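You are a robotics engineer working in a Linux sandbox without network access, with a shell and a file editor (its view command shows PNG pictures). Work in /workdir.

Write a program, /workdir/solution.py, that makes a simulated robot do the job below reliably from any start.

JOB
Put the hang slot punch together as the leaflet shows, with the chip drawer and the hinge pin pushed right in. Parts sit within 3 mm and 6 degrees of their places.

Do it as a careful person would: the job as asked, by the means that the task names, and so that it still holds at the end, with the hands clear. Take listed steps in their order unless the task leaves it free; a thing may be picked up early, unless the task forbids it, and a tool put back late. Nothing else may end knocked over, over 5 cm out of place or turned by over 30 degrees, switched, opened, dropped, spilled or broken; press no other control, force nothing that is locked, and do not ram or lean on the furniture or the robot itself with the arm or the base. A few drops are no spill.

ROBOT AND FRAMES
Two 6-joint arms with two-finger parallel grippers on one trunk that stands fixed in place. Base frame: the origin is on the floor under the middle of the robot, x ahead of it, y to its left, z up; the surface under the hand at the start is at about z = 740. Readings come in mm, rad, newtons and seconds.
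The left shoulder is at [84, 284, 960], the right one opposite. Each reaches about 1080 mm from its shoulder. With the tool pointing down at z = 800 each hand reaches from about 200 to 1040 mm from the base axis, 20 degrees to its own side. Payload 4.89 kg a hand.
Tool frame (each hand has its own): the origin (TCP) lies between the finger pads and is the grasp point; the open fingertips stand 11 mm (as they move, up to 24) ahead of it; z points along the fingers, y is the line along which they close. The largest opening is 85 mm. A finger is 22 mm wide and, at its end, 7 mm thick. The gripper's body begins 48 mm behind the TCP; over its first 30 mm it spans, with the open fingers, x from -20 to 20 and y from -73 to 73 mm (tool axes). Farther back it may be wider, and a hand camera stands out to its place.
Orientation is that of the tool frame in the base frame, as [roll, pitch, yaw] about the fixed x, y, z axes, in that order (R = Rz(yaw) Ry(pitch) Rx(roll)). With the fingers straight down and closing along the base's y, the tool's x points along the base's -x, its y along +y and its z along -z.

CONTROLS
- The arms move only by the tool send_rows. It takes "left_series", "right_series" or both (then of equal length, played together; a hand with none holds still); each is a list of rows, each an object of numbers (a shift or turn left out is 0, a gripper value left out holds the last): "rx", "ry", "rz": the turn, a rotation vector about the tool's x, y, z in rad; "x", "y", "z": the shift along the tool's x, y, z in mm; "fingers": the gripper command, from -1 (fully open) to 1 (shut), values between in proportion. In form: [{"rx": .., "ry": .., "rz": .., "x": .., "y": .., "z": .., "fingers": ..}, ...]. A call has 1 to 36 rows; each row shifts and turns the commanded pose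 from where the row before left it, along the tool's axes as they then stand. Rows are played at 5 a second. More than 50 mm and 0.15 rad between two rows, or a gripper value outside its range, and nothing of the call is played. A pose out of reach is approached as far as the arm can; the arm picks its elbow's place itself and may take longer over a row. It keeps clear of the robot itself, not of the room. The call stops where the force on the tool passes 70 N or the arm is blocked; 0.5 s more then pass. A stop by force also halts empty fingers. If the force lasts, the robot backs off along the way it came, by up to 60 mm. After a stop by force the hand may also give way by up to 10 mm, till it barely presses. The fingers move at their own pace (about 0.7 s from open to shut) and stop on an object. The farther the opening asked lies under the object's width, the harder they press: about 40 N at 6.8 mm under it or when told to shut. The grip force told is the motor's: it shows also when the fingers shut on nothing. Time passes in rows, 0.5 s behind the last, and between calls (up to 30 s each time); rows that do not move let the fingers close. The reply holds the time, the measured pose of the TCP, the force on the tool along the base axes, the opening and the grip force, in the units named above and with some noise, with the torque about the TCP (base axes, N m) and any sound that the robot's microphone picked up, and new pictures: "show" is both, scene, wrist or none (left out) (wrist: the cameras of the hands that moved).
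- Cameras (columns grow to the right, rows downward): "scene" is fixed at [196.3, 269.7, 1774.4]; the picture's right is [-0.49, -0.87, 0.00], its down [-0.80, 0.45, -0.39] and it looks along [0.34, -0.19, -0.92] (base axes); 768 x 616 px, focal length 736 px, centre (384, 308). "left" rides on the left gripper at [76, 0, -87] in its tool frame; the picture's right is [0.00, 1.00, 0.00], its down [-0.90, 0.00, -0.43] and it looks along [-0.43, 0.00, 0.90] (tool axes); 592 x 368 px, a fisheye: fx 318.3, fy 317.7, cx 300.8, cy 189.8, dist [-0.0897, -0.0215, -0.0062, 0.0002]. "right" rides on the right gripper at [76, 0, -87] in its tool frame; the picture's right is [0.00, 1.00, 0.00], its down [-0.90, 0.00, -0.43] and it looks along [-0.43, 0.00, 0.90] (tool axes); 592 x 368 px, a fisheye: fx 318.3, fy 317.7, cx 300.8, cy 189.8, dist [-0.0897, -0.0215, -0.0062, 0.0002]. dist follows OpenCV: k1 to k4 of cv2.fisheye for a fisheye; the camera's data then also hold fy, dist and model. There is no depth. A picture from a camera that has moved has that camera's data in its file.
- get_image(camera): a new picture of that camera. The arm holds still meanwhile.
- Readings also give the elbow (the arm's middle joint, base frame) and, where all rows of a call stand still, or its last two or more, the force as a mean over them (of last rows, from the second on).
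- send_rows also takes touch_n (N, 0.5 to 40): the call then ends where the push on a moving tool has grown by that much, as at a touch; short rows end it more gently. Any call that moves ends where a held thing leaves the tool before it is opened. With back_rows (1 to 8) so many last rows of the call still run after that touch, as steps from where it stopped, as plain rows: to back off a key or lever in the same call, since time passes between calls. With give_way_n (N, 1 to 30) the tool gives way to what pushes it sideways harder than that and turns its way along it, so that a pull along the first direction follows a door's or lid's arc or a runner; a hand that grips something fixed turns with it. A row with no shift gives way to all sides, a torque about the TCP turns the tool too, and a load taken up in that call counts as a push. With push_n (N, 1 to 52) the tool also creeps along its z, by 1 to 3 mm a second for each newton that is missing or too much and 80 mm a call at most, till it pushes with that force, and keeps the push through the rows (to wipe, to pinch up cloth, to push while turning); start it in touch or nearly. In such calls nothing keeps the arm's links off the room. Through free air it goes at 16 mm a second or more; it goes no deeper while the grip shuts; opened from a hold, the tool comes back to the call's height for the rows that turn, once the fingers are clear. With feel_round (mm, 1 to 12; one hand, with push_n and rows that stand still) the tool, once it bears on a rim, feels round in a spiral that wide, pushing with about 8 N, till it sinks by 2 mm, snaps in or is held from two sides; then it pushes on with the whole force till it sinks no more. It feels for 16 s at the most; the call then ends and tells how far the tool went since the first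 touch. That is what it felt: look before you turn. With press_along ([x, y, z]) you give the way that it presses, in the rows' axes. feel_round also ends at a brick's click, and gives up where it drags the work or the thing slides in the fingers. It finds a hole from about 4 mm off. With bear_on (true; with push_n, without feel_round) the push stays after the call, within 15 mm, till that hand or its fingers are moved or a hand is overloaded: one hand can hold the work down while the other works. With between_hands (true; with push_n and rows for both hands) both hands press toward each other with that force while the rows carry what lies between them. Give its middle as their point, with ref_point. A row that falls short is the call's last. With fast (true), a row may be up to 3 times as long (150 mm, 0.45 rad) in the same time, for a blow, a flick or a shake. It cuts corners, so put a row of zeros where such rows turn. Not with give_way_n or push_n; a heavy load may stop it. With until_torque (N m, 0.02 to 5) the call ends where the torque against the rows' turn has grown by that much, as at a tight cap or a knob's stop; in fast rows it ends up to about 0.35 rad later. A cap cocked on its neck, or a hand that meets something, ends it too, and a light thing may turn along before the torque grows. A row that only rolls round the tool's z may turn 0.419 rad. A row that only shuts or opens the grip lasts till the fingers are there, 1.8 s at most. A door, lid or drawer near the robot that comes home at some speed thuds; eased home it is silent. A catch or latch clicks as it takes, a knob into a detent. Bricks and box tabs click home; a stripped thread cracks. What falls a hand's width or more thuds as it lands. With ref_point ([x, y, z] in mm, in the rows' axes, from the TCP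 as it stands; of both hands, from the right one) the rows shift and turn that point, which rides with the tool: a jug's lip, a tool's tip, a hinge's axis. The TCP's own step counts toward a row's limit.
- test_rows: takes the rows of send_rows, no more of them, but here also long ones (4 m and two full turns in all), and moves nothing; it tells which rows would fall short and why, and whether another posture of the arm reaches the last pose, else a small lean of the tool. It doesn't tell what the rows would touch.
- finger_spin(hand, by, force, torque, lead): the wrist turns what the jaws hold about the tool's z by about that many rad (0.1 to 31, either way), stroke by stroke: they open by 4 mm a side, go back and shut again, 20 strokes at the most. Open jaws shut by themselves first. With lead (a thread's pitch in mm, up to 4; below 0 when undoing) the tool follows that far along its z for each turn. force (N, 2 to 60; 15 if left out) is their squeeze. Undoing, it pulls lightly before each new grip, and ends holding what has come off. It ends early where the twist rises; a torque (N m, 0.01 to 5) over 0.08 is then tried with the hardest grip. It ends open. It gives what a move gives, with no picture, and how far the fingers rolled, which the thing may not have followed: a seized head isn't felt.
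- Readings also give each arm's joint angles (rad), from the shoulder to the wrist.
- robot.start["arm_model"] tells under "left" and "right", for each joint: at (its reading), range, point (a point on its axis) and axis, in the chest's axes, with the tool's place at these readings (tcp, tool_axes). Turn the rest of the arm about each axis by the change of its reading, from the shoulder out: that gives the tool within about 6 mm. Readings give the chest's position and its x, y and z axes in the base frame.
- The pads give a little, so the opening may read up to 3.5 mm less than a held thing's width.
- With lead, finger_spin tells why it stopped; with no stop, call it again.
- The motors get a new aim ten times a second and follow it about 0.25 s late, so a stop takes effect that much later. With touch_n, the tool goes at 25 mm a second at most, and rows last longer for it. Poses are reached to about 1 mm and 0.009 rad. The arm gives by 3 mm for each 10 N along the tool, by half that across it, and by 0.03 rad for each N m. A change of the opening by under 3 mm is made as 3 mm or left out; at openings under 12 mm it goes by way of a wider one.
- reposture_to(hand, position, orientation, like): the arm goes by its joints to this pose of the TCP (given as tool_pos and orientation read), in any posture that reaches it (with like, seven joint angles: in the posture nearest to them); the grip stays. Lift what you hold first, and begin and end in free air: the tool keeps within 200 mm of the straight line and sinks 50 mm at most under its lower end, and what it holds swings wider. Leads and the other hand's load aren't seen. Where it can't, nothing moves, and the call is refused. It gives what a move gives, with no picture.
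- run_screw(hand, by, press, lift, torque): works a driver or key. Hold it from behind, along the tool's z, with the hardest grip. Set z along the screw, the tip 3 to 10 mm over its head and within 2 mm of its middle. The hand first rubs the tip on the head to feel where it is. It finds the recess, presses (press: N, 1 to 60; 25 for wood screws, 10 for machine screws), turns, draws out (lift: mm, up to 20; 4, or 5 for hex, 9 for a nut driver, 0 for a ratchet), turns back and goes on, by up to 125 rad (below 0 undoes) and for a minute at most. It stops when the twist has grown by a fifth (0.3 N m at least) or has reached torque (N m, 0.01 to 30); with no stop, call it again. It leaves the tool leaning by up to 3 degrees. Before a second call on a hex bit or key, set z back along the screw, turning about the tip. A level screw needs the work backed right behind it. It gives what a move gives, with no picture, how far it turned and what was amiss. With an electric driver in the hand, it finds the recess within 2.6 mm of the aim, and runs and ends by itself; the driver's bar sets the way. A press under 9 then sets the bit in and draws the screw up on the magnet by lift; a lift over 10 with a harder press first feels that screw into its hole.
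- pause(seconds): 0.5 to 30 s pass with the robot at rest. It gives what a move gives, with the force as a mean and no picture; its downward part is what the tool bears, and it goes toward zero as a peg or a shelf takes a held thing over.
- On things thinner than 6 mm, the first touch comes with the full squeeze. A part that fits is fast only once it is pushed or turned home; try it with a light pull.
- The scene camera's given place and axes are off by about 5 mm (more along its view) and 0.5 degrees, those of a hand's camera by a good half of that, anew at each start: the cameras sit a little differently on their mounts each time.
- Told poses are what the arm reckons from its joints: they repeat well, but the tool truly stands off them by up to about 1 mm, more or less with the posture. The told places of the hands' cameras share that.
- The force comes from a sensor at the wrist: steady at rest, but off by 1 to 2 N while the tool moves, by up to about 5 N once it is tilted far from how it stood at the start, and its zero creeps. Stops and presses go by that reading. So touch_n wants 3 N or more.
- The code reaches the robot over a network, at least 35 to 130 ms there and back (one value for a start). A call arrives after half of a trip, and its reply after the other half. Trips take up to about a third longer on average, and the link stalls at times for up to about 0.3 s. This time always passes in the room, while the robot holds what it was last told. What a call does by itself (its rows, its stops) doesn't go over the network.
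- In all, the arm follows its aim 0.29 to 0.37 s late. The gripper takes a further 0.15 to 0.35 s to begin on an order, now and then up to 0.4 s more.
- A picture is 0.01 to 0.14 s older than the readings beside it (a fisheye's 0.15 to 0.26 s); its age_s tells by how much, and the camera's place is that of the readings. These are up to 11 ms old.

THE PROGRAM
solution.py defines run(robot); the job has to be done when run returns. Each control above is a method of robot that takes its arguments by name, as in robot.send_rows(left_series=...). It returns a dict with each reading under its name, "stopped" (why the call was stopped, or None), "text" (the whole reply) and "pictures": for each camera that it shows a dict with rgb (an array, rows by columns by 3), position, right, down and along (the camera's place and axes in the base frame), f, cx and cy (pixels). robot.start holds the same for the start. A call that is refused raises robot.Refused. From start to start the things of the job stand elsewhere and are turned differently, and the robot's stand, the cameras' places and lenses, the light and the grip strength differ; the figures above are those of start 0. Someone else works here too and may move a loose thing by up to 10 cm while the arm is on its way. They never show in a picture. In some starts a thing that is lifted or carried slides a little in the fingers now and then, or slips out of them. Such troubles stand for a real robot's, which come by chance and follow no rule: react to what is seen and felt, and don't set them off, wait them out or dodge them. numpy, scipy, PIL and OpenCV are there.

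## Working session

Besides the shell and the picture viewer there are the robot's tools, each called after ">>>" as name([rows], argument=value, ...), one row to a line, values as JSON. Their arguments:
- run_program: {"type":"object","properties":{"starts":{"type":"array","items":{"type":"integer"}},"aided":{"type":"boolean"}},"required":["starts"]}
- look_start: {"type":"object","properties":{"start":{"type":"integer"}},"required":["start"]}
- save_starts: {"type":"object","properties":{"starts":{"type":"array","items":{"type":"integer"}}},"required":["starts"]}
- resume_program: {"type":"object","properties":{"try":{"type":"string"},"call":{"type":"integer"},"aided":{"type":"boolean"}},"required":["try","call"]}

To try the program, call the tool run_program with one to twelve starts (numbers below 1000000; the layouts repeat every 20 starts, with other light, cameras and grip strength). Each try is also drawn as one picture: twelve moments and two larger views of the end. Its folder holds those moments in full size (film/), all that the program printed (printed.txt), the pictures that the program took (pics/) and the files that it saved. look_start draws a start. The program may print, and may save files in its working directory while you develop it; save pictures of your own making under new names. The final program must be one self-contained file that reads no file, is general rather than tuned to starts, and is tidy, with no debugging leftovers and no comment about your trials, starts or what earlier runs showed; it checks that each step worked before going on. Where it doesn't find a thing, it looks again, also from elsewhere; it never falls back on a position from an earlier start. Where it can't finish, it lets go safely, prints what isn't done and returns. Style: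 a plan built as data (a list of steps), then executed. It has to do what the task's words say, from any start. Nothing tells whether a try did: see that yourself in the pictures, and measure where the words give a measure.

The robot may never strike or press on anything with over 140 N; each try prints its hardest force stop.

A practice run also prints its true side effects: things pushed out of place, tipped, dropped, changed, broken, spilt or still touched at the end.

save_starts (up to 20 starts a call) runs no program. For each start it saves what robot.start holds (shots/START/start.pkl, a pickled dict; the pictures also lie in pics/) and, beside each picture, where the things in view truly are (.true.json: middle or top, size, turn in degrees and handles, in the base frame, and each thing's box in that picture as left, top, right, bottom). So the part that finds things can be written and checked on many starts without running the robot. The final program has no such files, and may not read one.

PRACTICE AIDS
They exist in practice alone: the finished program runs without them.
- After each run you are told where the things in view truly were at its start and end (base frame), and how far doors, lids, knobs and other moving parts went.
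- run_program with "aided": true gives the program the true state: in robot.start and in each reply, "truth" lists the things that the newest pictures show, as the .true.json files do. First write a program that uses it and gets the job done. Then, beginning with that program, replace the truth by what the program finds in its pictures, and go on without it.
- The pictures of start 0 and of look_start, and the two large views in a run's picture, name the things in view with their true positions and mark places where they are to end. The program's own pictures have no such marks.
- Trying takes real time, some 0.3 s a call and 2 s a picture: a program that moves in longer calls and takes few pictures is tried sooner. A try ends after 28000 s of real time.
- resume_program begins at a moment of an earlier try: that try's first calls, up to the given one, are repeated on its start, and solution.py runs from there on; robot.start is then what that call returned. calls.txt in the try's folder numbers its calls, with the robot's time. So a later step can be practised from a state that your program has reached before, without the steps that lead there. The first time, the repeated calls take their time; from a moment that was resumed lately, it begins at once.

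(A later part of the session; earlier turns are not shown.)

```bash
cd /workdir; cat src/p8_skills.py
```

```text
# ------------------------------------------------------------------------------ handling parts

HOVER = 42.0            # how far short of a part the open fingers wait
STEEPEST = 58           # the most that a hand leans from straight down


class Handling:
    """Picks one part up, and sets it down at a free place in the stance in which it is best picked up."""

    def __init__(self, bench, finder, part):
        self.bench, self.finder, self.part = bench, finder, part
        self.arm, self.grasp, self.closed, self.failed = None, None, False, []

    @property
    def holding(self):
        return self.closed and abs(self.arm.opening - self.grasp.hold.width + 1) < 3.5

    @property
    def in_hand(self):
        return self.part.parent.T @ self.part.T

    def tilt_cost(self, hold, tool):
        """The cost of a grip for setting the part down: how far the hand would have to lean."""
        lean = angle(tool[:3, 2], -self.part.kind.stances[0].pose[2, :3])
        return hold.cost / 3 + lean / 6 + 2 * max(0, lean - 45)

    def picks(self, grip_cost):
        """Every way to take the part as it lies, the cheapest first: cost, hold, tool on the part and in the world."""
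        options, lying = [], self.part.world @ np.array(self.part.kind.twins)
        for hold, tool in self.part.kind.grips:
            picks = lying @ tool
            leans = np.degrees(np.arccos(-picks[:, 2, 2].clip(-1, 1)))
            rolls = np.degrees(np.arcsin(picks[:, 2, 1].clip(-1, 1)))
            costs = grip_cost(hold, tool) + (leans ** 2 + rolls ** 2) / 90 + 3 * (1 + picks[:, 0, 0])
            options += [(costs[i], hold, tool, picks[i])
                        for i in np.flatnonzero((leans < STEEPEST) & (abs(rolls) < 35) & (costs < np.inf))]
        return sorted(options, key=lambda option: option[0])

    def variants(self, arm, hold, tool, pick, near, budget):
        """The grasps about one pick that have room for the fingers and cost under `budget` more, the cheapest first."""
        bench, found = self.bench, []
        for aside in (0, -4, 4, -8, 8):
            for shy in np.arange(0, 4.3, 0.6):
                move = shift((aside, 0, -shy))
                cost = 3 * abs(aside) + 6 * shy + 60 * (shy > max(0, hold.depth - 0.5))
                if cost < budget and bench.clearance(pick @ move, hold.width, [bench.room, *near]) > 0.9:
                    break
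            else:
                continue
            if bench.clearance(pick @ move, hold.width + 5, [self.part]) < 1.6:
                continue
            for gap, narrowness in ((10, 0), (7, 2), (4, 14)):
                grasp = Grasp(arm, pick @ move, inv(tool @ move), hold, hold.width + 2 * gap)
                room = min(bench.clearance(grasp.pick @ shift(-back * Z), grasp.opening, near)
                           for back in (0, 14, 28, HOVER))
                if room > 0.7:
                    found.append((cost + narrowness + 8 * max(0, 8 - room), grasp))
                if room > 8:
                    break
        return sorted((option for option in found if option[0] < budget), key=lambda option: option[0])

    def choose_grasp(self, arm, grip_cost, suits=lambda grasp: True):
        """The cheapest grasp that the arm reaches, that has room for the fingers and that suits; or None."""
        bench, best, least = self.bench, None, np.inf
        near = [t for t in bench.known(but=self.part) if t is bench.mat or t.distances([self.part.centre])[0] < 220]
        for cost, hold, tool, pick in self.picks(grip_cost):
            if cost >= least:
                break
            cost += sum(80 / (1 + (apart(pick, other, 25) / 8) ** 2) for other in self.failed)
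            if cost < least and all(arm.reaches(pick @ shift(-back * Z), bench.room) for back in (0, HOVER)):
                more, grasp = next((option for option in self.variants(arm, hold, tool, pick, near, least - cost)
                                    if suits(option[1])), (0, None))
                if grasp and bench.gets_to(arm, grasp.opening, grasp.pick @ shift(-HOVER * Z), grasp.pick):
                    best, least = grasp, cost + more
        print('   grasp cost', round(least, 1))  # debug
        return best

    def take(self, grasp, views):
        """Goes to the part, looks once more, and grips it."""
        bench, part, arm, before = self.bench, self.part, grasp.arm, self.part.world
        self.arm = arm
        self.failed.append(grasp.pick)
        bench.park(bench.other(arm))
        bench.travel(arm, grasp.pick @ shift(-HOVER * Z), opening=grasp.opening)
        fit([part], views + [bench.picture(arm, shake=None)], (5,) + FINE, bench.known())
        pick = part.world @ inv(before) @ grasp.pick
        print('pick', arm.name, pick[:3, 3].round(1), np.round(lean_and_yaw(pick)[0], 2), round(lean_and_yaw(pick)[1]), grasp.hold.point, grasp.opening, 'moved', (pick - grasp.pick)[:3, 3].round(1), part.scores.round(2))  # debug
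        if part.scores.min() < 0.75 * GOOD_FIT * part.kind.clarity:
            raise Trouble(f'the {part.name} has moved')
        self.grasp = grasp
        if arm.move(pick @ shift(-6 * Z), pace=5, touch_n=8) and arm.move(pick, pace=2, touch_n=8):
            arm.settle(pick, (0, 0, 0))
        elif norm((arm.tool - pick)[:3, 3]) < 2.5:
            arm.go(shift(0.5 * Z) @ arm.aim)
        else:
            raise Trouble(f'the fingers met something by the {part.name}')
        miss = to_twist(inv(arm.tool) @ pick) * (1, 0, 1, 0, 1, 0)
        arm.grip(0)
        print('grip', arm.opening, arm.readings[arm.name + '_grip_force'], arm.force, miss.round(3))  # debug
        if abs(arm.opening - grasp.hold.width + 1) > 3.5:
            raise Trouble(f'the fingers missed the {part.name}')
        self.closed = True
        self.failed.pop()
        contact = shift(apply(grasp.in_hand, grasp.hold.point))
        part.put(inv(contact) @ grasp.in_hand, None, Frame(from_twist(miss) @ contact, part.kind.slip, arm.hand))

    def let_go(self):
        """Opens the fingers and draws them back."""
        arm, opening = self.arm, self.grasp.opening
        if arm.opening < opening - 2:
            arm.grip(min(opening, arm.opening + 11) if self.holding else opening)
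        self.grasp, self.closed = None, False
        arm.go(arm.aim @ shift(-HOVER * Z), pace=12)

    def set_down(self):
        bench, arm, part, in_hand = self.bench, self.arm, self.part, self.in_hand
        spot, up, options = bench.free_spot(arm, part), in_hand[:3, :3] @ part.kind.stances[0].pose[2, :3], []
        points = np.vstack([apply(in_hand, part.shape.corners), gripper_shape(round(arm.opening)).skin])
        for yaw, axis, lean in itertools.product(range(-180, 180, 30), (X, Y), range(-54, 55, 3)):
            R = turn(Z, yaw) @ DOWN @ turn(axis, lean)
            tool = placed(R, apply(in_hand, part.shape.centre), spot)
            tool[2, 3] += spot[2] - apply(tool, points)[:, 2].min()
            drop = apply(tool @ in_hand, part.shape.corners)[:, 2].min() - spot[2]
            options.append((angle(R[:3, :3] @ up, Z) + 4 * drop + abs(yaw) / 60, tool))
        for _, tool in sorted(options, key=lambda option: option[0]):
            if (bench.clearance(tool, self.grasp.opening, bench.known(but=part)) > 6
                    and all(arm.reaches(tool @ shift(-back * Z), bench.room) for back in (0, HOVER))
                    and bench.gets_to(arm, arm.opening + 11, tool, tool @ shift(-HOVER * Z))):
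                print('set down', part.name, spot, round(_, 1))  # debug
                bench.travel(arm, shift(6 * Z) @ tool, part)
                arm.move(shift(-2 * Z) @ tool, pace=1, touch_n=4)
                break
        else:
            raise Trouble(f'there is no place for the {part.name}')
        if not self.holding:
            raise Trouble(f'the {part.name} has slipped out of the fingers')
        part.lay(part.world)
        if angle(arm.tool[:3, :3] @ up, Z) > 20:
            part.lose(part.centre)
        part.stances = part.kind.stances
        self.let_go()

    def move_aside(self, looker, views):
        """Moves the part, just located, to a free place. False if the fingers cannot get at it."""
        grasp = self.choose_grasp(looker, self.tilt_cost) or self.choose_grasp(self.bench.other(looker), self.tilt_cost)
        if grasp:
            self.take(grasp, views)
            self.set_down()
        return bool(grasp)

    def recover(self):
        """Leaves the part lying free and the hand clear of it."""
        if self.grasp is None:
            return
        if self.holding:
            with suppress(Trouble):
                return self.set_down()
        if self.holding:
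            with suppress(Trouble):
                self.arm.move(shift((self.bench.floor - self.arm.aim[2, 3]) * Z) @ self.arm.aim, pace=3, touch_n=5)
        if self.closed:
            self.part.lose(self.part.centre)
        self.part.stances = self.part.kind.stances
        with suppress(Trouble):
            self.let_go()


# ------------------------------------------------------------------------------ fitting parts

FIRM_PUSH = 26.0        # N
WATCHER_SLACK = (1.5, 1.5, 1.5, 0.003, 0.003, 0.003)
LOOSE_PLAY = (5, 5, 5, 0.1, 0.1, 0.1)


class Fitting(Handling):
    """One step: a hand fetches the part and brings it to its seat while the other hand watches."""
    way = None          # in the body's frame: the direction in which the part goes in,
    camera_side = None  # the side from which the hand's own camera sees that best,
    lean = 0            # and how far the hand leans back from the body
    watch_yaw = 0

    def __init__(self, bench, finder, step, part):
        super().__init__(bench, finder, part)
        self.step, self.body, self.helping, self.viewpoint = step, bench.body, None, None
        self.done, self.failures = False, 0
        self.drawn_back = False     # it has caught and been drawn back, which may have disturbed the parts under it

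    @property
    def watcher(self):
        return self.bench.other(self.arm)

    def before_seat(self, gap, nudge=(0, 0, 0)):
        """The part's pose in the world when it still has `gap` to go."""
        return self.body.T @ shift(nudge - gap * self.way) @ self.step.seat

    def offset(self):
        """How the part stands to its seat: the way still to go, the shift across that way, and the turn (rad)."""
        seat = self.before_seat(0)
        twist = to_twist(inv(seat) @ self.part.like(seat))
        return -twist[:3] @ self.way, norm(cross(twist[:3], self.way)), norm(twist[3:])

    def within(self, gap):
        """Whether the part is in line with its seat and no farther than `gap` from it."""
        along, across, turned = self.offset()
        return -3 < along < gap and across < 2.4 and turned < max(0.085, 1.7 / self.part.shape.radius)

    # ---- fetching

    def grip_cost(self, hold, tool):
        off = angle(tool[:3, 2], apply(turn(X, self.lean), -Z))
        return hold.cost + off ** 2 / 45 + 40 * (tool[:3, 0] @ self.camera_side < 0) if off < 52 else np.inf

    def finger_room(self, grasp, gap):
        bench, tool = self.bench, self.before_seat(gap) @ inv(grasp.in_hand)
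        return bench.clearance(tool, grasp.hold.width + 10, [bench.room, *bench.known(but=self.part)])

    def suits(self, grasp):
        """Whether the part can go in while it is held so."""
        return (self.finger_room(grasp, self.step.enough - 0.5) > 0.3
                and grasp.arm.reaches(self.before_seat(self.step.start) @ inv(grasp.in_hand), self.bench.room))

    def move_other(self, other, points, room):
        """Moves another part aside, if a close look shows it within `room` of these points."""
        self.helping, sighting = Handling(self.bench, self.finder, other), self.finder.locate(other)
        if other.distances(points).min() < room and not self.helping.move_aside(*sighting):
            raise Trouble(f'the {other.name} is in the way')

    def fetch(self):
        """Takes the part so that it can go in, after moving it or its neighbour if need be. False if it is in already."""
        bench, part = self.bench, self.part
        for _ in range(4):
            self.arm, views = self.finder.locate(part, self.only_arm)
            if self.within(self.step.enough if self.only_arm else self.flush):
                return False
            for arm in (self.arm,) if self.only_arm else (self.arm, self.watcher):
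                grasp = self.choose_grasp(arm, self.grip_cost, self.suits)
                if grasp:
                    self.take(grasp, views)
                    return True
            if not self.move_aside(self.arm, views):
                points = apply(part.world, part.shape.points)
                gaps = {other: other.distances(points).min() for other in bench.loose(but=part)}
                if min(gaps.values(), default=np.inf) > 30:
                    break
                self.move_other(min(gaps, key=gaps.get), points, 30)
        raise Trouble(f'the fingers cannot get at the {part.name}')

    def recover(self):
        if self.helping:
            self.helping.recover()
        super().recover()

    # ---- going in

    def two_views(self):
        """What both hands see of the body, which is followed in these views."""
        bench = self.bench
        bench.face(self.watcher, apply(self.body.T, self.step.focus),
                   heading(self.body.T) - self.watcher.side * self.watch_yaw, -28, 220)
        views = [bench.picture(self.arm, shake=None), bench.picture(self.watcher, WATCHER_SLACK)]
        bench.track_body(views)
        return views

    def measure(self):
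        """Measures the held part and the body together."""
        if not self.holding:
            raise Trouble(f'the {self.part.name} has slipped out of the fingers')
        part, contact, known = self.part, self.part.parent, self.bench.known()
        views, contact.prior = self.two_views(), contact.T
        was = contact.T  # debug
        if contact.slack:
            refit(part, contact, np.multiply(contact.slack, (1.5, 0, 1.5, 0, 1, 0)), views, known)
            fit([part, self.body], views, FINE, known)
        print('  measure', part.scores.round(2), 'slip', to_twist(inv(was) @ contact.T).round(3), 'body', self.body.scores.round(2), to_twist(self.body.T).round(3))  # debug

    def line_up(self, nudge):
        """Brings the held part in line with its seat, looking again after every large correction."""
        arm = self.arm
        for _ in range(4):
            self.measure()
            held = replace(self.grasp, in_hand=self.in_hand)
            if norm(to_twist(inv(self.grasp.in_hand) @ held.in_hand)[3:]) > 0.2 and not self.suits(held):
                raise Trouble(f'the {self.part.name} has turned in the fingers')
            ready = self.before_seat(self.step.start, nudge)
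            off = to_twist(inv(self.part.world) @ ready)
            arm.settle(ready @ inv(self.in_hand), apply(self.in_hand, self.step.lead), self.body.T[:3, :3] @ self.way)
            print('  off', off.round(3), 'left', to_twist(inv(ready) @ self.part.world).round(3))  # debug
            if norm(off * np.r_[1 - abs(self.way), 60, 60, 60]) < 3:
                return

    def advance(self, stages):
        """Moves the held part in by stages (gap, pace, force) till a touch; gives the gap that is left."""
        arm, way = self.arm, self.body.T[:3, :3] @ self.way
        for gap, pace, force in stages:
            free = arm.move(shift((self.offset()[0] - gap) * way) @ arm.aim, pace=pace, touch_n=force)
            print('  gap', round(self.offset()[0], 1), 'force', arm.force, self.watcher.force, 'free' if free else 'STOP')  # debug
            if not free:
                break
        return self.offset()[0]

    def insert(self):
        """Lines the part up and moves it in; where it catches, it is drawn back and tried a little aside."""
        step, arm = self.step, self.arm
        if not self.within(step.start):
            self.bench.travel(arm, self.before_seat(step.start + 4, 4 * Z) @ inv(self.in_hand), self.part)
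        for nudge in step.nudges:
            self.line_up(np.array(nudge))
            ready = arm.aim
            if self.go_in() < step.enough:
                self.part.put(inv(self.body.T) @ self.part.world, None, self.body)
                self.part.fitted = True
                return self.let_go()
            self.drawn_back = True
            self.come_back(ready)
        raise Trouble(f'the {self.part.name} does not go in')

    def come_back(self, ready):
        self.arm.go(ready, pace=4)

    def inspect(self):
        """Looks at the part, let go, from two sides, and makes sure that it sits in its place."""
        part = self.part
        score = Search(self.bench, part, self.two_views()).on_track(part.track[:6]).score
        print('  inspect', part.name, round(score, 2), part.scores.round(2), np.round(self.offset(), 3), self.body.scores.round(2), to_twist(self.body.T).round(3))  # debug
        if score + HEAD_START < SURE_FIT or not self.within(self.flush):
            part.lay(part.world)
            part.stances = part.kind.stances
            raise Trouble(f'the {part.name} does not sit in its place')

    def attempt(self):
        if not self.bench.body_known:
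            self.finder.find_body()
        self.clear_way()
        fetched = self.fetch()
        if fetched:
            self.insert()
        seen_in_place = not fetched and self.within(self.flush)
        self.press_home()
        if seen_in_place:
            self.part.put(self.step.seat, None, self.body)
        else:
            self.inspect()
        self.viewpoint = inv(self.body.T) @ self.arm.aim
        self.done, self.drawn_back, self.part.fitted = True, False, True

    def check_again(self):
        """Makes sure that the part is still in its place. If it is not, the step has to be done again."""
        self.bench.park(self.watcher)
        self.bench.travel(self.arm, self.body.T @ self.viewpoint)
        self.done, self.drawn_back = False, True
        self.inspect()
        self.done, self.drawn_back = True, False


class LowerIn(Fitting):
    """Sets a part down on the posts."""
    way, camera_side, watch_yaw, flush, only_arm = -Z, -X, 75, 2.5, None

    @staticmethod
    def play(gap):
        """How much the part may shift and tilt when it is let go `gap` before its seat."""
        return LOOSE_PLAY

    def clear_way(self):
        """From above, nothing is in the way."""

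    def go_in(self):
        return self.advance([(self.step.start - 8, 1.0, self.step.touch), (-2, 2.2, 7)])

    def press_home(self):
        """Its weight keeps it down."""


class RockIn(LowerIn):
    """Sets a part down between the cheeks: one edge dips in first and is drawn up to its cheek, the other follows."""
    flush = 1.0

    def go_in(self):
        arm, (along, across) = self.arm, self.body.T[:3, :2].T
        ready, weight = arm.aim, arm.force[2]
        edge = apply(self.part.world, self.step.lead)
        dip = edge[2] - self.bench.floor - CHEEK_TOP + 2.9

        def rocked(roll, aside, down):
            return shift(aside * across - down * Z) @ placed(turn(along, roll), edge, edge) @ ready

        entered = (arm.move(rocked(6, 2.4, 0), rocked(6, 2.4, dip), pace=1.5, touch_n=self.step.touch)
                   and arm.move(rocked(6, -1.6, dip), pace=1.5)
                   and arm.move(rocked(0, -1.6, dip), rocked(0, -0.4, dip + 4), pace=1, touch_n=self.step.touch))
        print('  rock', entered, round(self.offset()[0], 1), arm.force, weight, arm.readings['stopped'])  # debug
        return self.advance([(-2, 2.2, 7)]) if entered and arm.force[2] < weight + 2.7 else self.offset()[0]


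class SlideIn(Fitting):
    """Slides a part in from the right and presses it home, while the left hand backs the body."""
    way, camera_side, lean, watch_yaw, flush = Y, Y, 12, 45, 1.2

    @staticmethod
    def play(gap):
        """The deeper the part is in, the less it can shift and tilt."""
        return np.minimum(np.multiply((0.4, 4, 0.4, 0.002, 0.002, 0.002), 1 + (gap / 14) ** 2), LOOSE_PLAY)

    @property
    def only_arm(self):
        return self.bench.right

    def pusher(self, gap):
        """The right hand's pose as its shut fingers touch the end of the part, `gap` before the seat."""
        x, _, z = self.step.focus
        butt = self.step.seat[1, 3] + self.part.shape.corners[:, 1].min() - gap
        return self.body.T @ placed(turn(X, 15) @ turn(Z, 90) @ DOWN, (-FINGER_HALF_WIDTH, 0, fingertip(0)), (x, butt, z))

    def backer(self, gap):
        """The left hand's pose with its fingertips `gap` from the body's far side, in line with the push."""
        x, _, z = self.step.focus
        return self.body.T @ placed(turn(X, -22) @ turn(Z, -90) @ DOWN, (-FINGER_HALF_WIDTH, 0, fingertip(10)),
                                    (x, BODY_SIDE + gap, max(z, 15)))

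    def suits(self, grasp):
        backer, tool = Frame(self.backer(0), shape=gripper_shape(10)), self.before_seat(7) @ inv(grasp.in_hand)
        return super().suits(grasp) and all(
            self.bench.clearance(tool @ shift(-back * Z), grasp.opening, [backer]) > 12 for back in (0, HOVER))

    def clear_way(self):
        """Moves other parts out of the lane in which the part and the fingers will go."""
        bench, gaps = self.bench, np.arange(0, self.step.start + 10, 8)
        lane = np.vstack([apply(self.before_seat(gap), self.part.shape.points[::2]) for gap in gaps]
                         + [apply(self.pusher(gap - 10), gripper_shape(34).skin) for gap in gaps]
                         + [apply(self.backer(gap), gripper_shape(10).skin) for gap in (0, 15)])
        for other in bench.loose(but=self.part):
            print('   lane', other.name, other.distances(lane).min().round()) if other.T is not None and other.distances(lane).min() < 30 else 0  # debug
            if other.T is not None and other.distances(lane).min() < 11:
                self.move_other(other, lane, 5)

    def back_body(self):
        if apart(self.watcher.aim, self.backer(0.7), 50) > 6:
            self.bench.travel(self.watcher, self.backer(12), opening=10)
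            self.watcher.move(self.backer(0.7), pace=2.5, touch_n=6)

    def unback_body(self):
        self.watcher.go(shift(15 * self.body.T[:3, 1]) @ self.watcher.aim, pace=5)

    def go_in(self):
        step = self.step
        short = next((gap for gap in np.arange(7, step.enough, 2) if self.finger_room(self.grasp, gap) > 2), step.enough - 2)
        self.back_body()
        return self.advance([(step.start - 9, 3, step.touch), (step.start - 17, 1.0, step.touch), (short, 2.2, 16)])

    def come_back(self, ready):
        super().come_back(ready)
        self.unback_body()

    def press_home(self):
        """Pushes the part's end with the shut fingers. The push grows and fades slowly, so that nothing is jolted."""
        bench, arm, gap, way = self.bench, self.arm, max(0, self.offset()[0]), self.body.T[:3, 1]
        arm.go(shift(-(gap + 18) * way) @ arm.aim)
        self.back_body()
        bench.travel(arm, self.pusher(gap + 16), opening=0)
        unloaded = arm.force
        arm.move(self.pusher(gap + 4), pace=4, touch_n=15)
        for overshoot in range(6, 30, 3):
            free = arm.move(self.pusher(-overshoot), pace=1.2, touch_n=FIRM_PUSH)
            print('  push', overshoot, ((arm.tool - self.pusher(0))[:3, 3] @ way).round(1), (arm.force - unloaded).round(1), self.watcher.force, self.watcher.tool[:3, 3], arm.readings['stopped'])  # debug
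            if not free or (unloaded - arm.force) @ way > FIRM_PUSH:
                break
        arm.go(self.pusher(gap + 16), pace=1.5)
        self.unback_body()
        self.part.put(self.step.seat, None, self.body)
        self.part.fitted = True
        bench.face(arm, apply(self.body.T, self.step.focus), heading(self.body.T) + 40, -5, 200)
```

```bash
cd /workdir; cat src/p4_arm.py src/p6_bench.py src/p9_plan.py
```

```text
# -------------------------------------------------------------------------------------- arms

DOWN = pose(np.diag([-1.0, 1.0, -1.0]))
WIDEST = 85.0
LINK_RADII = (85, 85, 75, 62)       # round the elbow and the three wrist joints
LEAST_REACH = 165.0                 # of the wrist, from the axis that the arm stands on


def lean_and_yaw(T):
    """Splits a tool pose into its lean from straight down (a rotation vector) and its yaw."""
    lean = swing(-Z, T[:3, 2])
    return to_twist(lean)[3:], heading(inv(lean) @ T @ DOWN)


def glide(A, B, pace, extra_yaw=0):
    """Evenly spaced tool poses from A (left out) to B."""
    (lean_a, yaw_a), (lean_b, yaw_b) = lean_and_yaw(A), lean_and_yaw(B)
    yaw = (yaw_b - yaw_a + 180) % 360 - 180 + extra_yaw
    n = max(1, math.ceil(max(norm(B[:3, 3] - A[:3, 3]) / pace,
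                             (math.radians(abs(yaw)) + norm(lean_b - lean_a)) / 0.13)))
    return [from_twist(np.r_[A[:3, 3] + s * (B[:3, 3] - A[:3, 3]), lean_a + s * (lean_b - lean_a)])
            @ turn(Z, yaw_a + s * yaw) @ DOWN for s in np.arange(1, n + 1) / n]


def rows_along(poses):
    return [dict(zip(('x', 'y', 'z', 'rx', 'ry', 'rz'), to_twist(inv(a) @ b).tolist()))
            for a, b in zip(poses, poses[1:])]


class Arm:
    """One arm with its gripper and camera, driven by absolute tool poses."""

    def __init__(self, robot, readings, name):
        self.robot, self.readings, self.name = robot, readings, name
        self.side = 1 if name == 'left' else -1
        model = robot.start['arm_model'][name]
        chest = pose(np.array(readings['chest axes']).T, readings['chest position'])
        self.moving = [i for i, (low, high) in enumerate(model['range']) if high > low]
        self.zero, self.limits = np.array(model['at'])[self.moving], np.array(model['range'])[self.moving]
        self.pivots = apply(chest, model['point'])[self.moving]
        self.axes = np.array(model['axis'])[self.moving] @ chest[:3, :3].T
        self.home = self.aim = self.tool
        self.hand, self.mount = Frame(self.tool), Frame(np.eye(4))

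    @property
    def tool(self):
        R = Rotation.from_euler('xyz', self.readings[self.name + '_orientation']).as_matrix()
        return pose(R, self.readings[self.name + '_tool_pos'])

    @property
    def opening(self):
        return self.readings[self.name + '_grip_width']

    @property
    def force(self):
        return np.array(self.readings[self.name + '_wrist_force'])

    @property
    def gripper(self):
        return Frame(self.tool, shape=gripper_shape(round(self.opening)))

    def chain(self, joints):
        """The joints' pivots and axes, and the tool's pose, at these joint angles."""
        M, pivots, axes = np.eye(4), [], []
        for pivot, axis, q in zip(self.pivots, self.axes, joints - self.zero):
            pivots.append(apply(M, pivot))
            axes.append(M[:3, :3] @ axis)
            M = M @ placed(turn(axis, math.degrees(q)), pivot, pivot)
        return np.array(pivots), np.array(axes), M @ self.home

    def solve(self, T, joints):
        """Joint angles near `joints` that give tool pose T, or None."""
        for _ in range(25):
            pivots, axes, M = self.chain(joints)
            error = np.r_[(T[:3, 3] - M[:3, 3]) / 300, to_twist(T @ inv(M))[3:]]
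            if norm(error) < 0.005:
                return joints
            J = np.c_[cross(axes, M[:3, 3] - pivots) / 300, axes].T
            step = J.T @ np.linalg.solve(J @ J.T + 1e-4 * np.eye(6), error)
            joints = joints + step / max(1, abs(step).max() / 0.5)
        return None

    def within(self, joints, margin):
        return joints is not None and bool(
            ((joints > self.limits[:, 0] + margin) & (joints < self.limits[:, 1] - margin)).all())

    def reaches(self, T, room):
        """Whether the arm gets to T in its usual posture, with play in every joint and its links off the room."""
        joints = self.solve(T, self.zero)
        if joints is None:
            return False
        joints = np.r_[joints[:-1], (joints[-1] + math.pi) % math.tau - math.pi]
        pivots = self.chain(joints)[0]
        return (self.within(joints, np.array([0.1, 0.1, 0.2, 0.1, 0.1, 0.12])) and abs(math.sin(joints[4])) > 0.3
                and norm((pivots[4] - pivots[0])[:2]) > LEAST_REACH and (room.distances(pivots[2:]) > LINK_RADII).all())

    def route(self, targets, pace):
        """Poses through the targets, each time turning the way that the wrist allows."""
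        poses, joints = [self.aim], np.array(self.readings[self.name + '_joint angles'])[self.moving]
        for target in targets:
            for extra_yaw in (0, 360, -360):
                leg, q = glide(poses[-1], target, pace, extra_yaw), joints
                for T in glide(poses[-1], target, 60, extra_yaw):
                    q = self.solve(T, q)
                    if not self.within(q, 0.02):
                        break
                else:
                    poses, joints = poses + leg, q
                    break
            else:
                raise Trouble(f'the {self.name} arm cannot get there')
        return poses

    def allows(self, *targets):
        """Whether the robot, which keeps clear of itself, would take the arm through the targets."""
        with suppress(Trouble, self.robot.Refused):
            poses = self.route(targets, 100)
            some = [poses[round(i)] for i in np.linspace(0, len(poses) - 1, min(len(poses), 37))]
            text = self.robot.test_rows(**{self.name + '_series': rows_along(some)})['text']
            print('   refused', self.name, targets[-1][:3, 3].round(), text[:150]) if 'fall short' in text else 0  # debug
            return 'fall short' not in text
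        return False

    def send(self, rows, **options):
        try:
            reply = self.robot.send_rows(**{self.name + '_series': rows}, **options)
        except self.robot.Refused as refusal:
            raise Trouble(f'a move was refused: {refusal}') from None
        self.readings.update(reply)
        self.hand.T = self.tool
        return reply['stopped']

    def move(self, *targets, pace=40.0, opening=None, **options):
        """Moves through the targets. False if a touch or anything else ended it early."""
        poses = self.route(targets, pace)
        poses.append(poses[-1])
        for first in range(0, len(poses) - 1, 36):
            leg = poses[first:first + 37]
            rows = rows_along(leg)
            if opening is not None:
                rows[0]['fingers'] = 1 - 2 * min(opening, WIDEST) / WIDEST
            stopped = self.send(rows, **options)
            if stopped:
                self.aim = self.nearest_on(leg)
                return False
            self.aim = leg[-1]
        return True

    def nearest_on(self, poses):
        """Where on a path the arm stands, or its own pose if it has left the path."""
        at, best = self.tool[:3, 3], (2.0, self.tool)
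        for A, B in zip(poses, poses[1:]):
            step = B[:3, 3] - A[:3, 3]
            s = np.clip((at - A[:3, 3]) @ step / (step @ step + 1e-9), 0, 1)
            T = A @ from_twist(s * to_twist(inv(A) @ B))
            best = min(best, (apart(T, self.tool, 60), T), key=lambda c: c[0])
        return best[1]

    def go(self, *targets, **options):
        """A move through free air, which has to arrive."""
        for _ in range(3):
            if not self.move(*targets, **options):
                raise Trouble(f'the {self.name} arm was stopped: {self.readings["stopped"]}')
            if apart(self.aim, self.tool, 100) < 3:
                return
            if norm(self.force) > 9:
                raise Trouble(f'the {self.name} hand has met something')
            self.aim, targets = self.tool, targets[-1:]
        raise Trouble(f'the {self.name} arm falls short')

    def settle(self, target, point, across=np.zeros(3)):
        """Works the joints' play out, so that `point` (tool frame) is true across the given direction."""
        self.go(target)
        for tolerance in (0.4, 0.6):
            miss = apply(target, point) - apply(self.tool, point)
            miss -= across * (miss @ across)
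            if norm(miss) < tolerance:
                break
            self.move(shift(0.8 * miss) @ self.aim)

    def grip(self, opening):
        self.send([dict(fingers=1 - 2 * min(opening, WIDEST) / WIDEST)])


# --------------------------------------------------------------------------------- the bench

TABLE_HEIGHT = 740.0
TRAVEL_HEIGHT = 84.0    # above the mat: clear of the finished punch
GOOD_FIT = 0.4


class Bench:
    """The two arms, what is known of the things on the table, and the ways to move and look among them."""

    def __init__(self, robot, parts):
        self.robot, self.readings = robot, dict(robot.start)
        self.left, self.right = self.arms = [Arm(robot, self.readings, name) for name in ('left', 'right')]
        self.body, self.parts = Part(BODY), parts
        self.mat = Frame(None, shape=mat_shape())
        self.rests = Frame(LEVEL, parent=self.mat, shape=mat_shape(rim=False))
        self.room = Frame(LEVEL, parent=self.mat, shape=room_shape())
        self.floor, self.body_known = TABLE_HEIGHT + MAT_THICKNESS, False

    def known(self, but=None):
        return [t for t in (self.body, self.mat, *self.parts) if t.T is not None and t is not but]

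    def upstanding(self, but=None):
        return [self.rests if thing is self.mat else thing for thing in self.known(but)]

    def loose(self, but=None):
        return [part for part in self.parts if part.T is not None and not part.fitted and part is not but]

    def other(self, arm):
        return self.right if arm is self.left else self.left

    def nearer(self, spot):
        return self.left if spot[1] > self.body.centre[1] else self.right

    def clearance(self, tool, opening, things):
        skin = apply(tool, gripper_shape(round(opening)).skin)
        return min(thing.distances(skin).min() for thing in things)

    def way(self, arm, target, load=None):
        """Up, and across above everything on the mat and away from the leaflet, till over the target."""
        points = gripper_shape(0 if load is None else round(arm.opening)).skin
        if load is not None:
            points = np.vstack([points, apply(load.parent.T @ load.T, load.shape.corners)])
        hang = max(-(points @ T[2, :3]).min() for T in [arm.aim, *glide(arm.aim, target, 100)])
        height = self.floor + TRAVEL_HEIGHT + hang
        start, end = (shift(max(0, height - T[2, 3]) * Z) @ T for T in (arm.aim, target))
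        if start[2, 3] > end[2, 3] + 100:
            end = shift((start[2, 3] - end[2, 3]) * Z) @ end
        if angle(start[:3, 0], end[:3, 0]) < 30:
            return start, end
        return start, *(shift(min(0, self.mat.T[0, 3] + 60 - T[0, 3]) * X) @ T for T in (start, end)), end

    def travel(self, arm, target, load=None, opening=None):
        way = self.way(arm, target, load)
        if load is None:
            arm.go(*way, target, pace=45, opening=opening)
        else:
            arm.go(*way, shift(min(25, way[-1][2, 3] - target[2, 3]) * Z) @ target, pace=28)
            arm.go(target, pace=5, touch_n=10)

    def gets_to(self, arm, opening, target, further):
        """Whether the hand can travel to the target and go on from there, once the other arm is parked."""
        self.park(self.other(arm))
        stops, other = (*self.way(arm, target), target, further), self.other(arm).gripper
        return all(self.clearance(T, opening, [self.room]) > -2 and self.clearance(T, opening, [other]) > 35
                   for A, B in zip(stops, stops[1:]) for T in glide(A, B, 60)) and arm.allows(*stops)

    def park(self, arm):
        spot = (430, self.mat.T[1, 3] + arm.side * 350, self.floor + 300)
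        if norm(arm.aim[:3, 3] - spot) > 5:
            self.travel(arm, shift(spot) @ DOWN)

    def free_spot(self, arm, part):
        """The most open place on the arm's end of the mat."""
        spots = lattice(apply(self.mat.T, (0, arm.side * 250, 0)), (100, 80), 10).reshape(-1, 3)
        room = np.min([thing.distances(spots + 3 * Z) for thing in self.known(but=part)], 0)
        return spots[np.minimum(room, (MAT_HALF - abs(apply(inv(self.mat.T), spots)[:, :2])).min(1)).argmax()]

    def picture(self, arm, shake=ARM_SLACK):
        view = View(self.robot.get_image(camera=arm.name)['pictures'][arm.name], arm.mount,
                    [a.gripper for a in self.arms])
        view.shake.slack = shake
        return view

    def face(self, arm, target, yaw, lean, distance, past=(), unlike=()):
        """Points the hand camera at the target, from as near the asked pose as is free.

        If it can, it sees `past` these things, and from another side than the views in `unlike`."""
        ways = []
        for more, share, veer in itertools.product((0, 30, 60, 100, 150), (1, 0.6, 0), (0, 20, -20, 45, -45, 90, -90)):
            R = turn(Z, yaw + veer) @ DOWN @ turn(Y, lean * share)
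            tool = placed(R, apply(CAMERA_IN_TOOL, (distance + more) * Z), target)
            eye = (tool @ CAMERA_IN_TOOL)[:3, 3]
            hidden = any(thing.hides([target], eye, -7)[0] for thing in past)
            alike = any(angle(eye - target, view.world[:3, 3] - target) < 18 for view in unlike)
            ways.append((more + 150 * (1 - share) + 1.5 * abs(veer) + 200 * hidden + 150 * alike, tool))
        for _, tool in sorted(ways, key=lambda way: way[0]):
            if (self.clearance(tool, WIDEST, [self.room, self.body]) > 15 and arm.reaches(tool, self.room)
                    and self.clearance(tool, WIDEST, [self.other(arm).gripper]) > 35):
                if apart(tool, arm.aim, 100) < 8:
                    return
                if arm.allows(*self.way(arm, tool), tool):
                    return self.travel(arm, tool, opening=WIDEST)
        raise Trouble(f'the {arm.name} camera cannot get a view')

    def look(self, arm, *where, **how):
        self.face(arm, *where, **how)
        return self.picture(arm)

    def level_body(self, T):
        self.body.put(placed(turn(Z, heading(T)), (0, 0, 0), (*T[:2, 3], self.floor)), BODY_SLACK)

    def track_body(self, views):
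        """Follows the body, which stands loose, in new views."""
        self.level_body(self.body.T)
        if refit(self.body, self.body, (14, 14, 0, 0, 0, 0.14), views, self.known()) < 0.85 * GOOD_FIT:
            self.level_body(self.body.prior)
            self.body_known = False
            raise Trouble('the body is not where it was')

    def calibrate(self, arm):
        """Finds how the hand camera sits on its mount, from four views of the body."""
        body, views, guess = self.body, [], self.body.T
        for yaw, lean in ((0, 0), (0, 28), (-85 * arm.side, -18), (60 * arm.side, 5)):
            self.face(arm, apply(guess, body.shape.centre), yaw, lean, 190)
            view = self.picture(arm, shake=None)
            body.put(guess, (10, 10, 10, 0.05, 0.05, 0.2))
            refit(body, body, (12, 12, 6, 0, 0, 0.05), [view], self.known())
            view.shake.T, view.shake.slack = inv(view.world) @ guess @ inv(body.T) @ view.world, ARM_SLACK
            views.append(view)
        arm.mount.slack = (2.5, 2.5, 3.5, 0.005, 0.005, 0.005)
        self.level_body(guess)
        fit([body], views, (3,) + FINE, self.known())
        arm.mount.slack = None
        print('mount', arm.name, to_twist(arm.mount.T).round(4), 'body', to_twist(body.T).round(3), body.scores.round(2))  # debug
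        if body.scores.min() < GOOD_FIT:
            arm.mount.T = arm.mount.prior
            raise Trouble(f'the {arm.name} camera does not make out the body')
        self.level_body(body.T)


# ---------------------------------------------------------------------------------- the plan

@dataclass(frozen=True, eq=False)
class Step:
    """One picture of the leaflet. Poses and points are in the body's frame."""
    kind: Kind
    skill: type
    seat: np.ndarray
    start: float                # the part is lined up this far before its seat
    enough: float               # it is safely in once it is this near its seat
    focus: tuple                # where it goes in
    nudges: tuple               # where it is tried, one place after the other
    touch: float = 7.0          # the force (N) that tells that it has caught on its way in
    lead: tuple = (0, 0, 0)     # the point of the part that goes in first, in the part's frame

    @property
    def track(self):
        return [(shift(-gap * self.skill.way) @ self.seat, self.skill.play(gap)) for gap in range(0, self.start, 4)]


def nudges(*shifts, lift=0.0):
    """Twice where it is measured to be, then to either side by each of the shifts."""
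    return tuple(lift * Z + way for way in (0, 0, *(sign * way for way in shifts for sign in (1, -1))))


PLAN = [
    Step(DRAWER, SlideIn, shift((-20.1, 29.4, 1.5)), 80, 58, (-20.1, -48, 10), nudges(1.2 * X, Z, lift=0.8), 10),
    Step(DIE, LowerIn, shift((POST_X, 0, 20)), 41, 4.5, (-5, 0, 45), nudges(X, Y)),
    Step(GUIDE, LowerIn, shift((POST_X, 0, 24)), 37, 3, (-5, 0, 45), nudges(X, Y)),
    Step(SPRING, LowerIn, shift((POST_X, -POST_Y, 34)), 27, 13, (POST_X, -POST_Y, 50), nudges(1.8 * X)[1:], 4.5),
    Step(SPRING, LowerIn, shift((POST_X, POST_Y, 34)), 27, 13, (POST_X, POST_Y, 50), nudges(1.8 * X)[1:], 4.5),
    Step(HEAD, LowerIn, shift((POST_X, 0, 50)), 12, 2.2, (-5, 0, 50), nudges(X, Y)),
    Step(LEVER, RockIn, shift((45, 0, 60)), 24, 1.8, (15, 0, 60), nudges(X, 1.5 * Y), 4, (0, -28, -9.6)),
    Step(PIN, SlideIn, shift((45, -BODY_SIDE, 60)), 88, 50, (45, -48, 60), nudges(1.2 * X, 1.2 * Z), 10, (0, 76, 0)),
]
ATTEMPTS = 7


def persist(name, action, attempts=3):
    """Tries an action till it works; False if it never does."""
    for _ in range(attempts):
        print('==', name)  # debug
        try:
            action()
            return True
        except Trouble as trouble:
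            print(f'{name}: {trouble}')
    return False


def prepare(bench, finder):
    """Finds mat and body, tunes the hand cameras on the body, and looks the loose parts over."""
    finder.place_mat(bench.robot.start['pictures']['scene'])
    finder.find_body()
    for arm in bench.arms:
        bench.park(bench.other(arm))
        bench.calibrate(arm)
    finder.survey(SWEEPS[0])


def clear_hands(bench):
    for arm in bench.arms:
        persist(f'clearing the {arm.name} hand', lambda: bench.park(arm))


def assemble(fittings):
    """Carries out the first step that is open, again and again, till none is or that one has failed too often."""
    while True:
        earlier = list(itertools.takewhile(lambda fitting: fitting.done, fittings))
        if len(earlier) == len(fittings) or fittings[len(earlier)].failures == ATTEMPTS:
            return
        fitting = fittings[len(earlier)]
        print('==', fitting.part.name)  # debug
        try:
            if fitting.drawn_back:
                for under in earlier:
                    if under.part.kind is earlier[-1].part.kind:
                        under.check_again()
                fitting.drawn_back = False
            fitting.attempt()
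        except Trouble as trouble:
            print(f'{fitting.part.name}: {trouble}')
            fitting.failures += 1
            fitting.recover()
            clear_hands(fitting.bench)


def look_over(fittings):
    """Pressing the pin home may ease the drawer out, and the other way round. They are looked at in turn."""
    drawer, pin = fittings[0], fittings[-1]
    for fitting in (drawer, pin, drawer):
        if not (drawer.done and pin.done) or persist(f'last look at the {fitting.part.name}', fitting.check_again, 1):
            return
        assemble(fittings)


def run(robot):
    bench = Bench(robot, [Part(step.kind, step.track) for step in PLAN])
    finder = Finder(bench)
    fittings = [step.skill(bench, finder, step, part) for step, part in zip(PLAN, bench.parts)]
    if persist('looking round', lambda: prepare(bench, finder)):
        assemble(fittings)
        look_over(fittings)
    clear_hands(bench)
    not_done = [fitting.part.name for fitting in fittings if not fitting.done]
    print('Not done: ' + ', '.join(not_done) if not_done else 'The punch is put together.')
```

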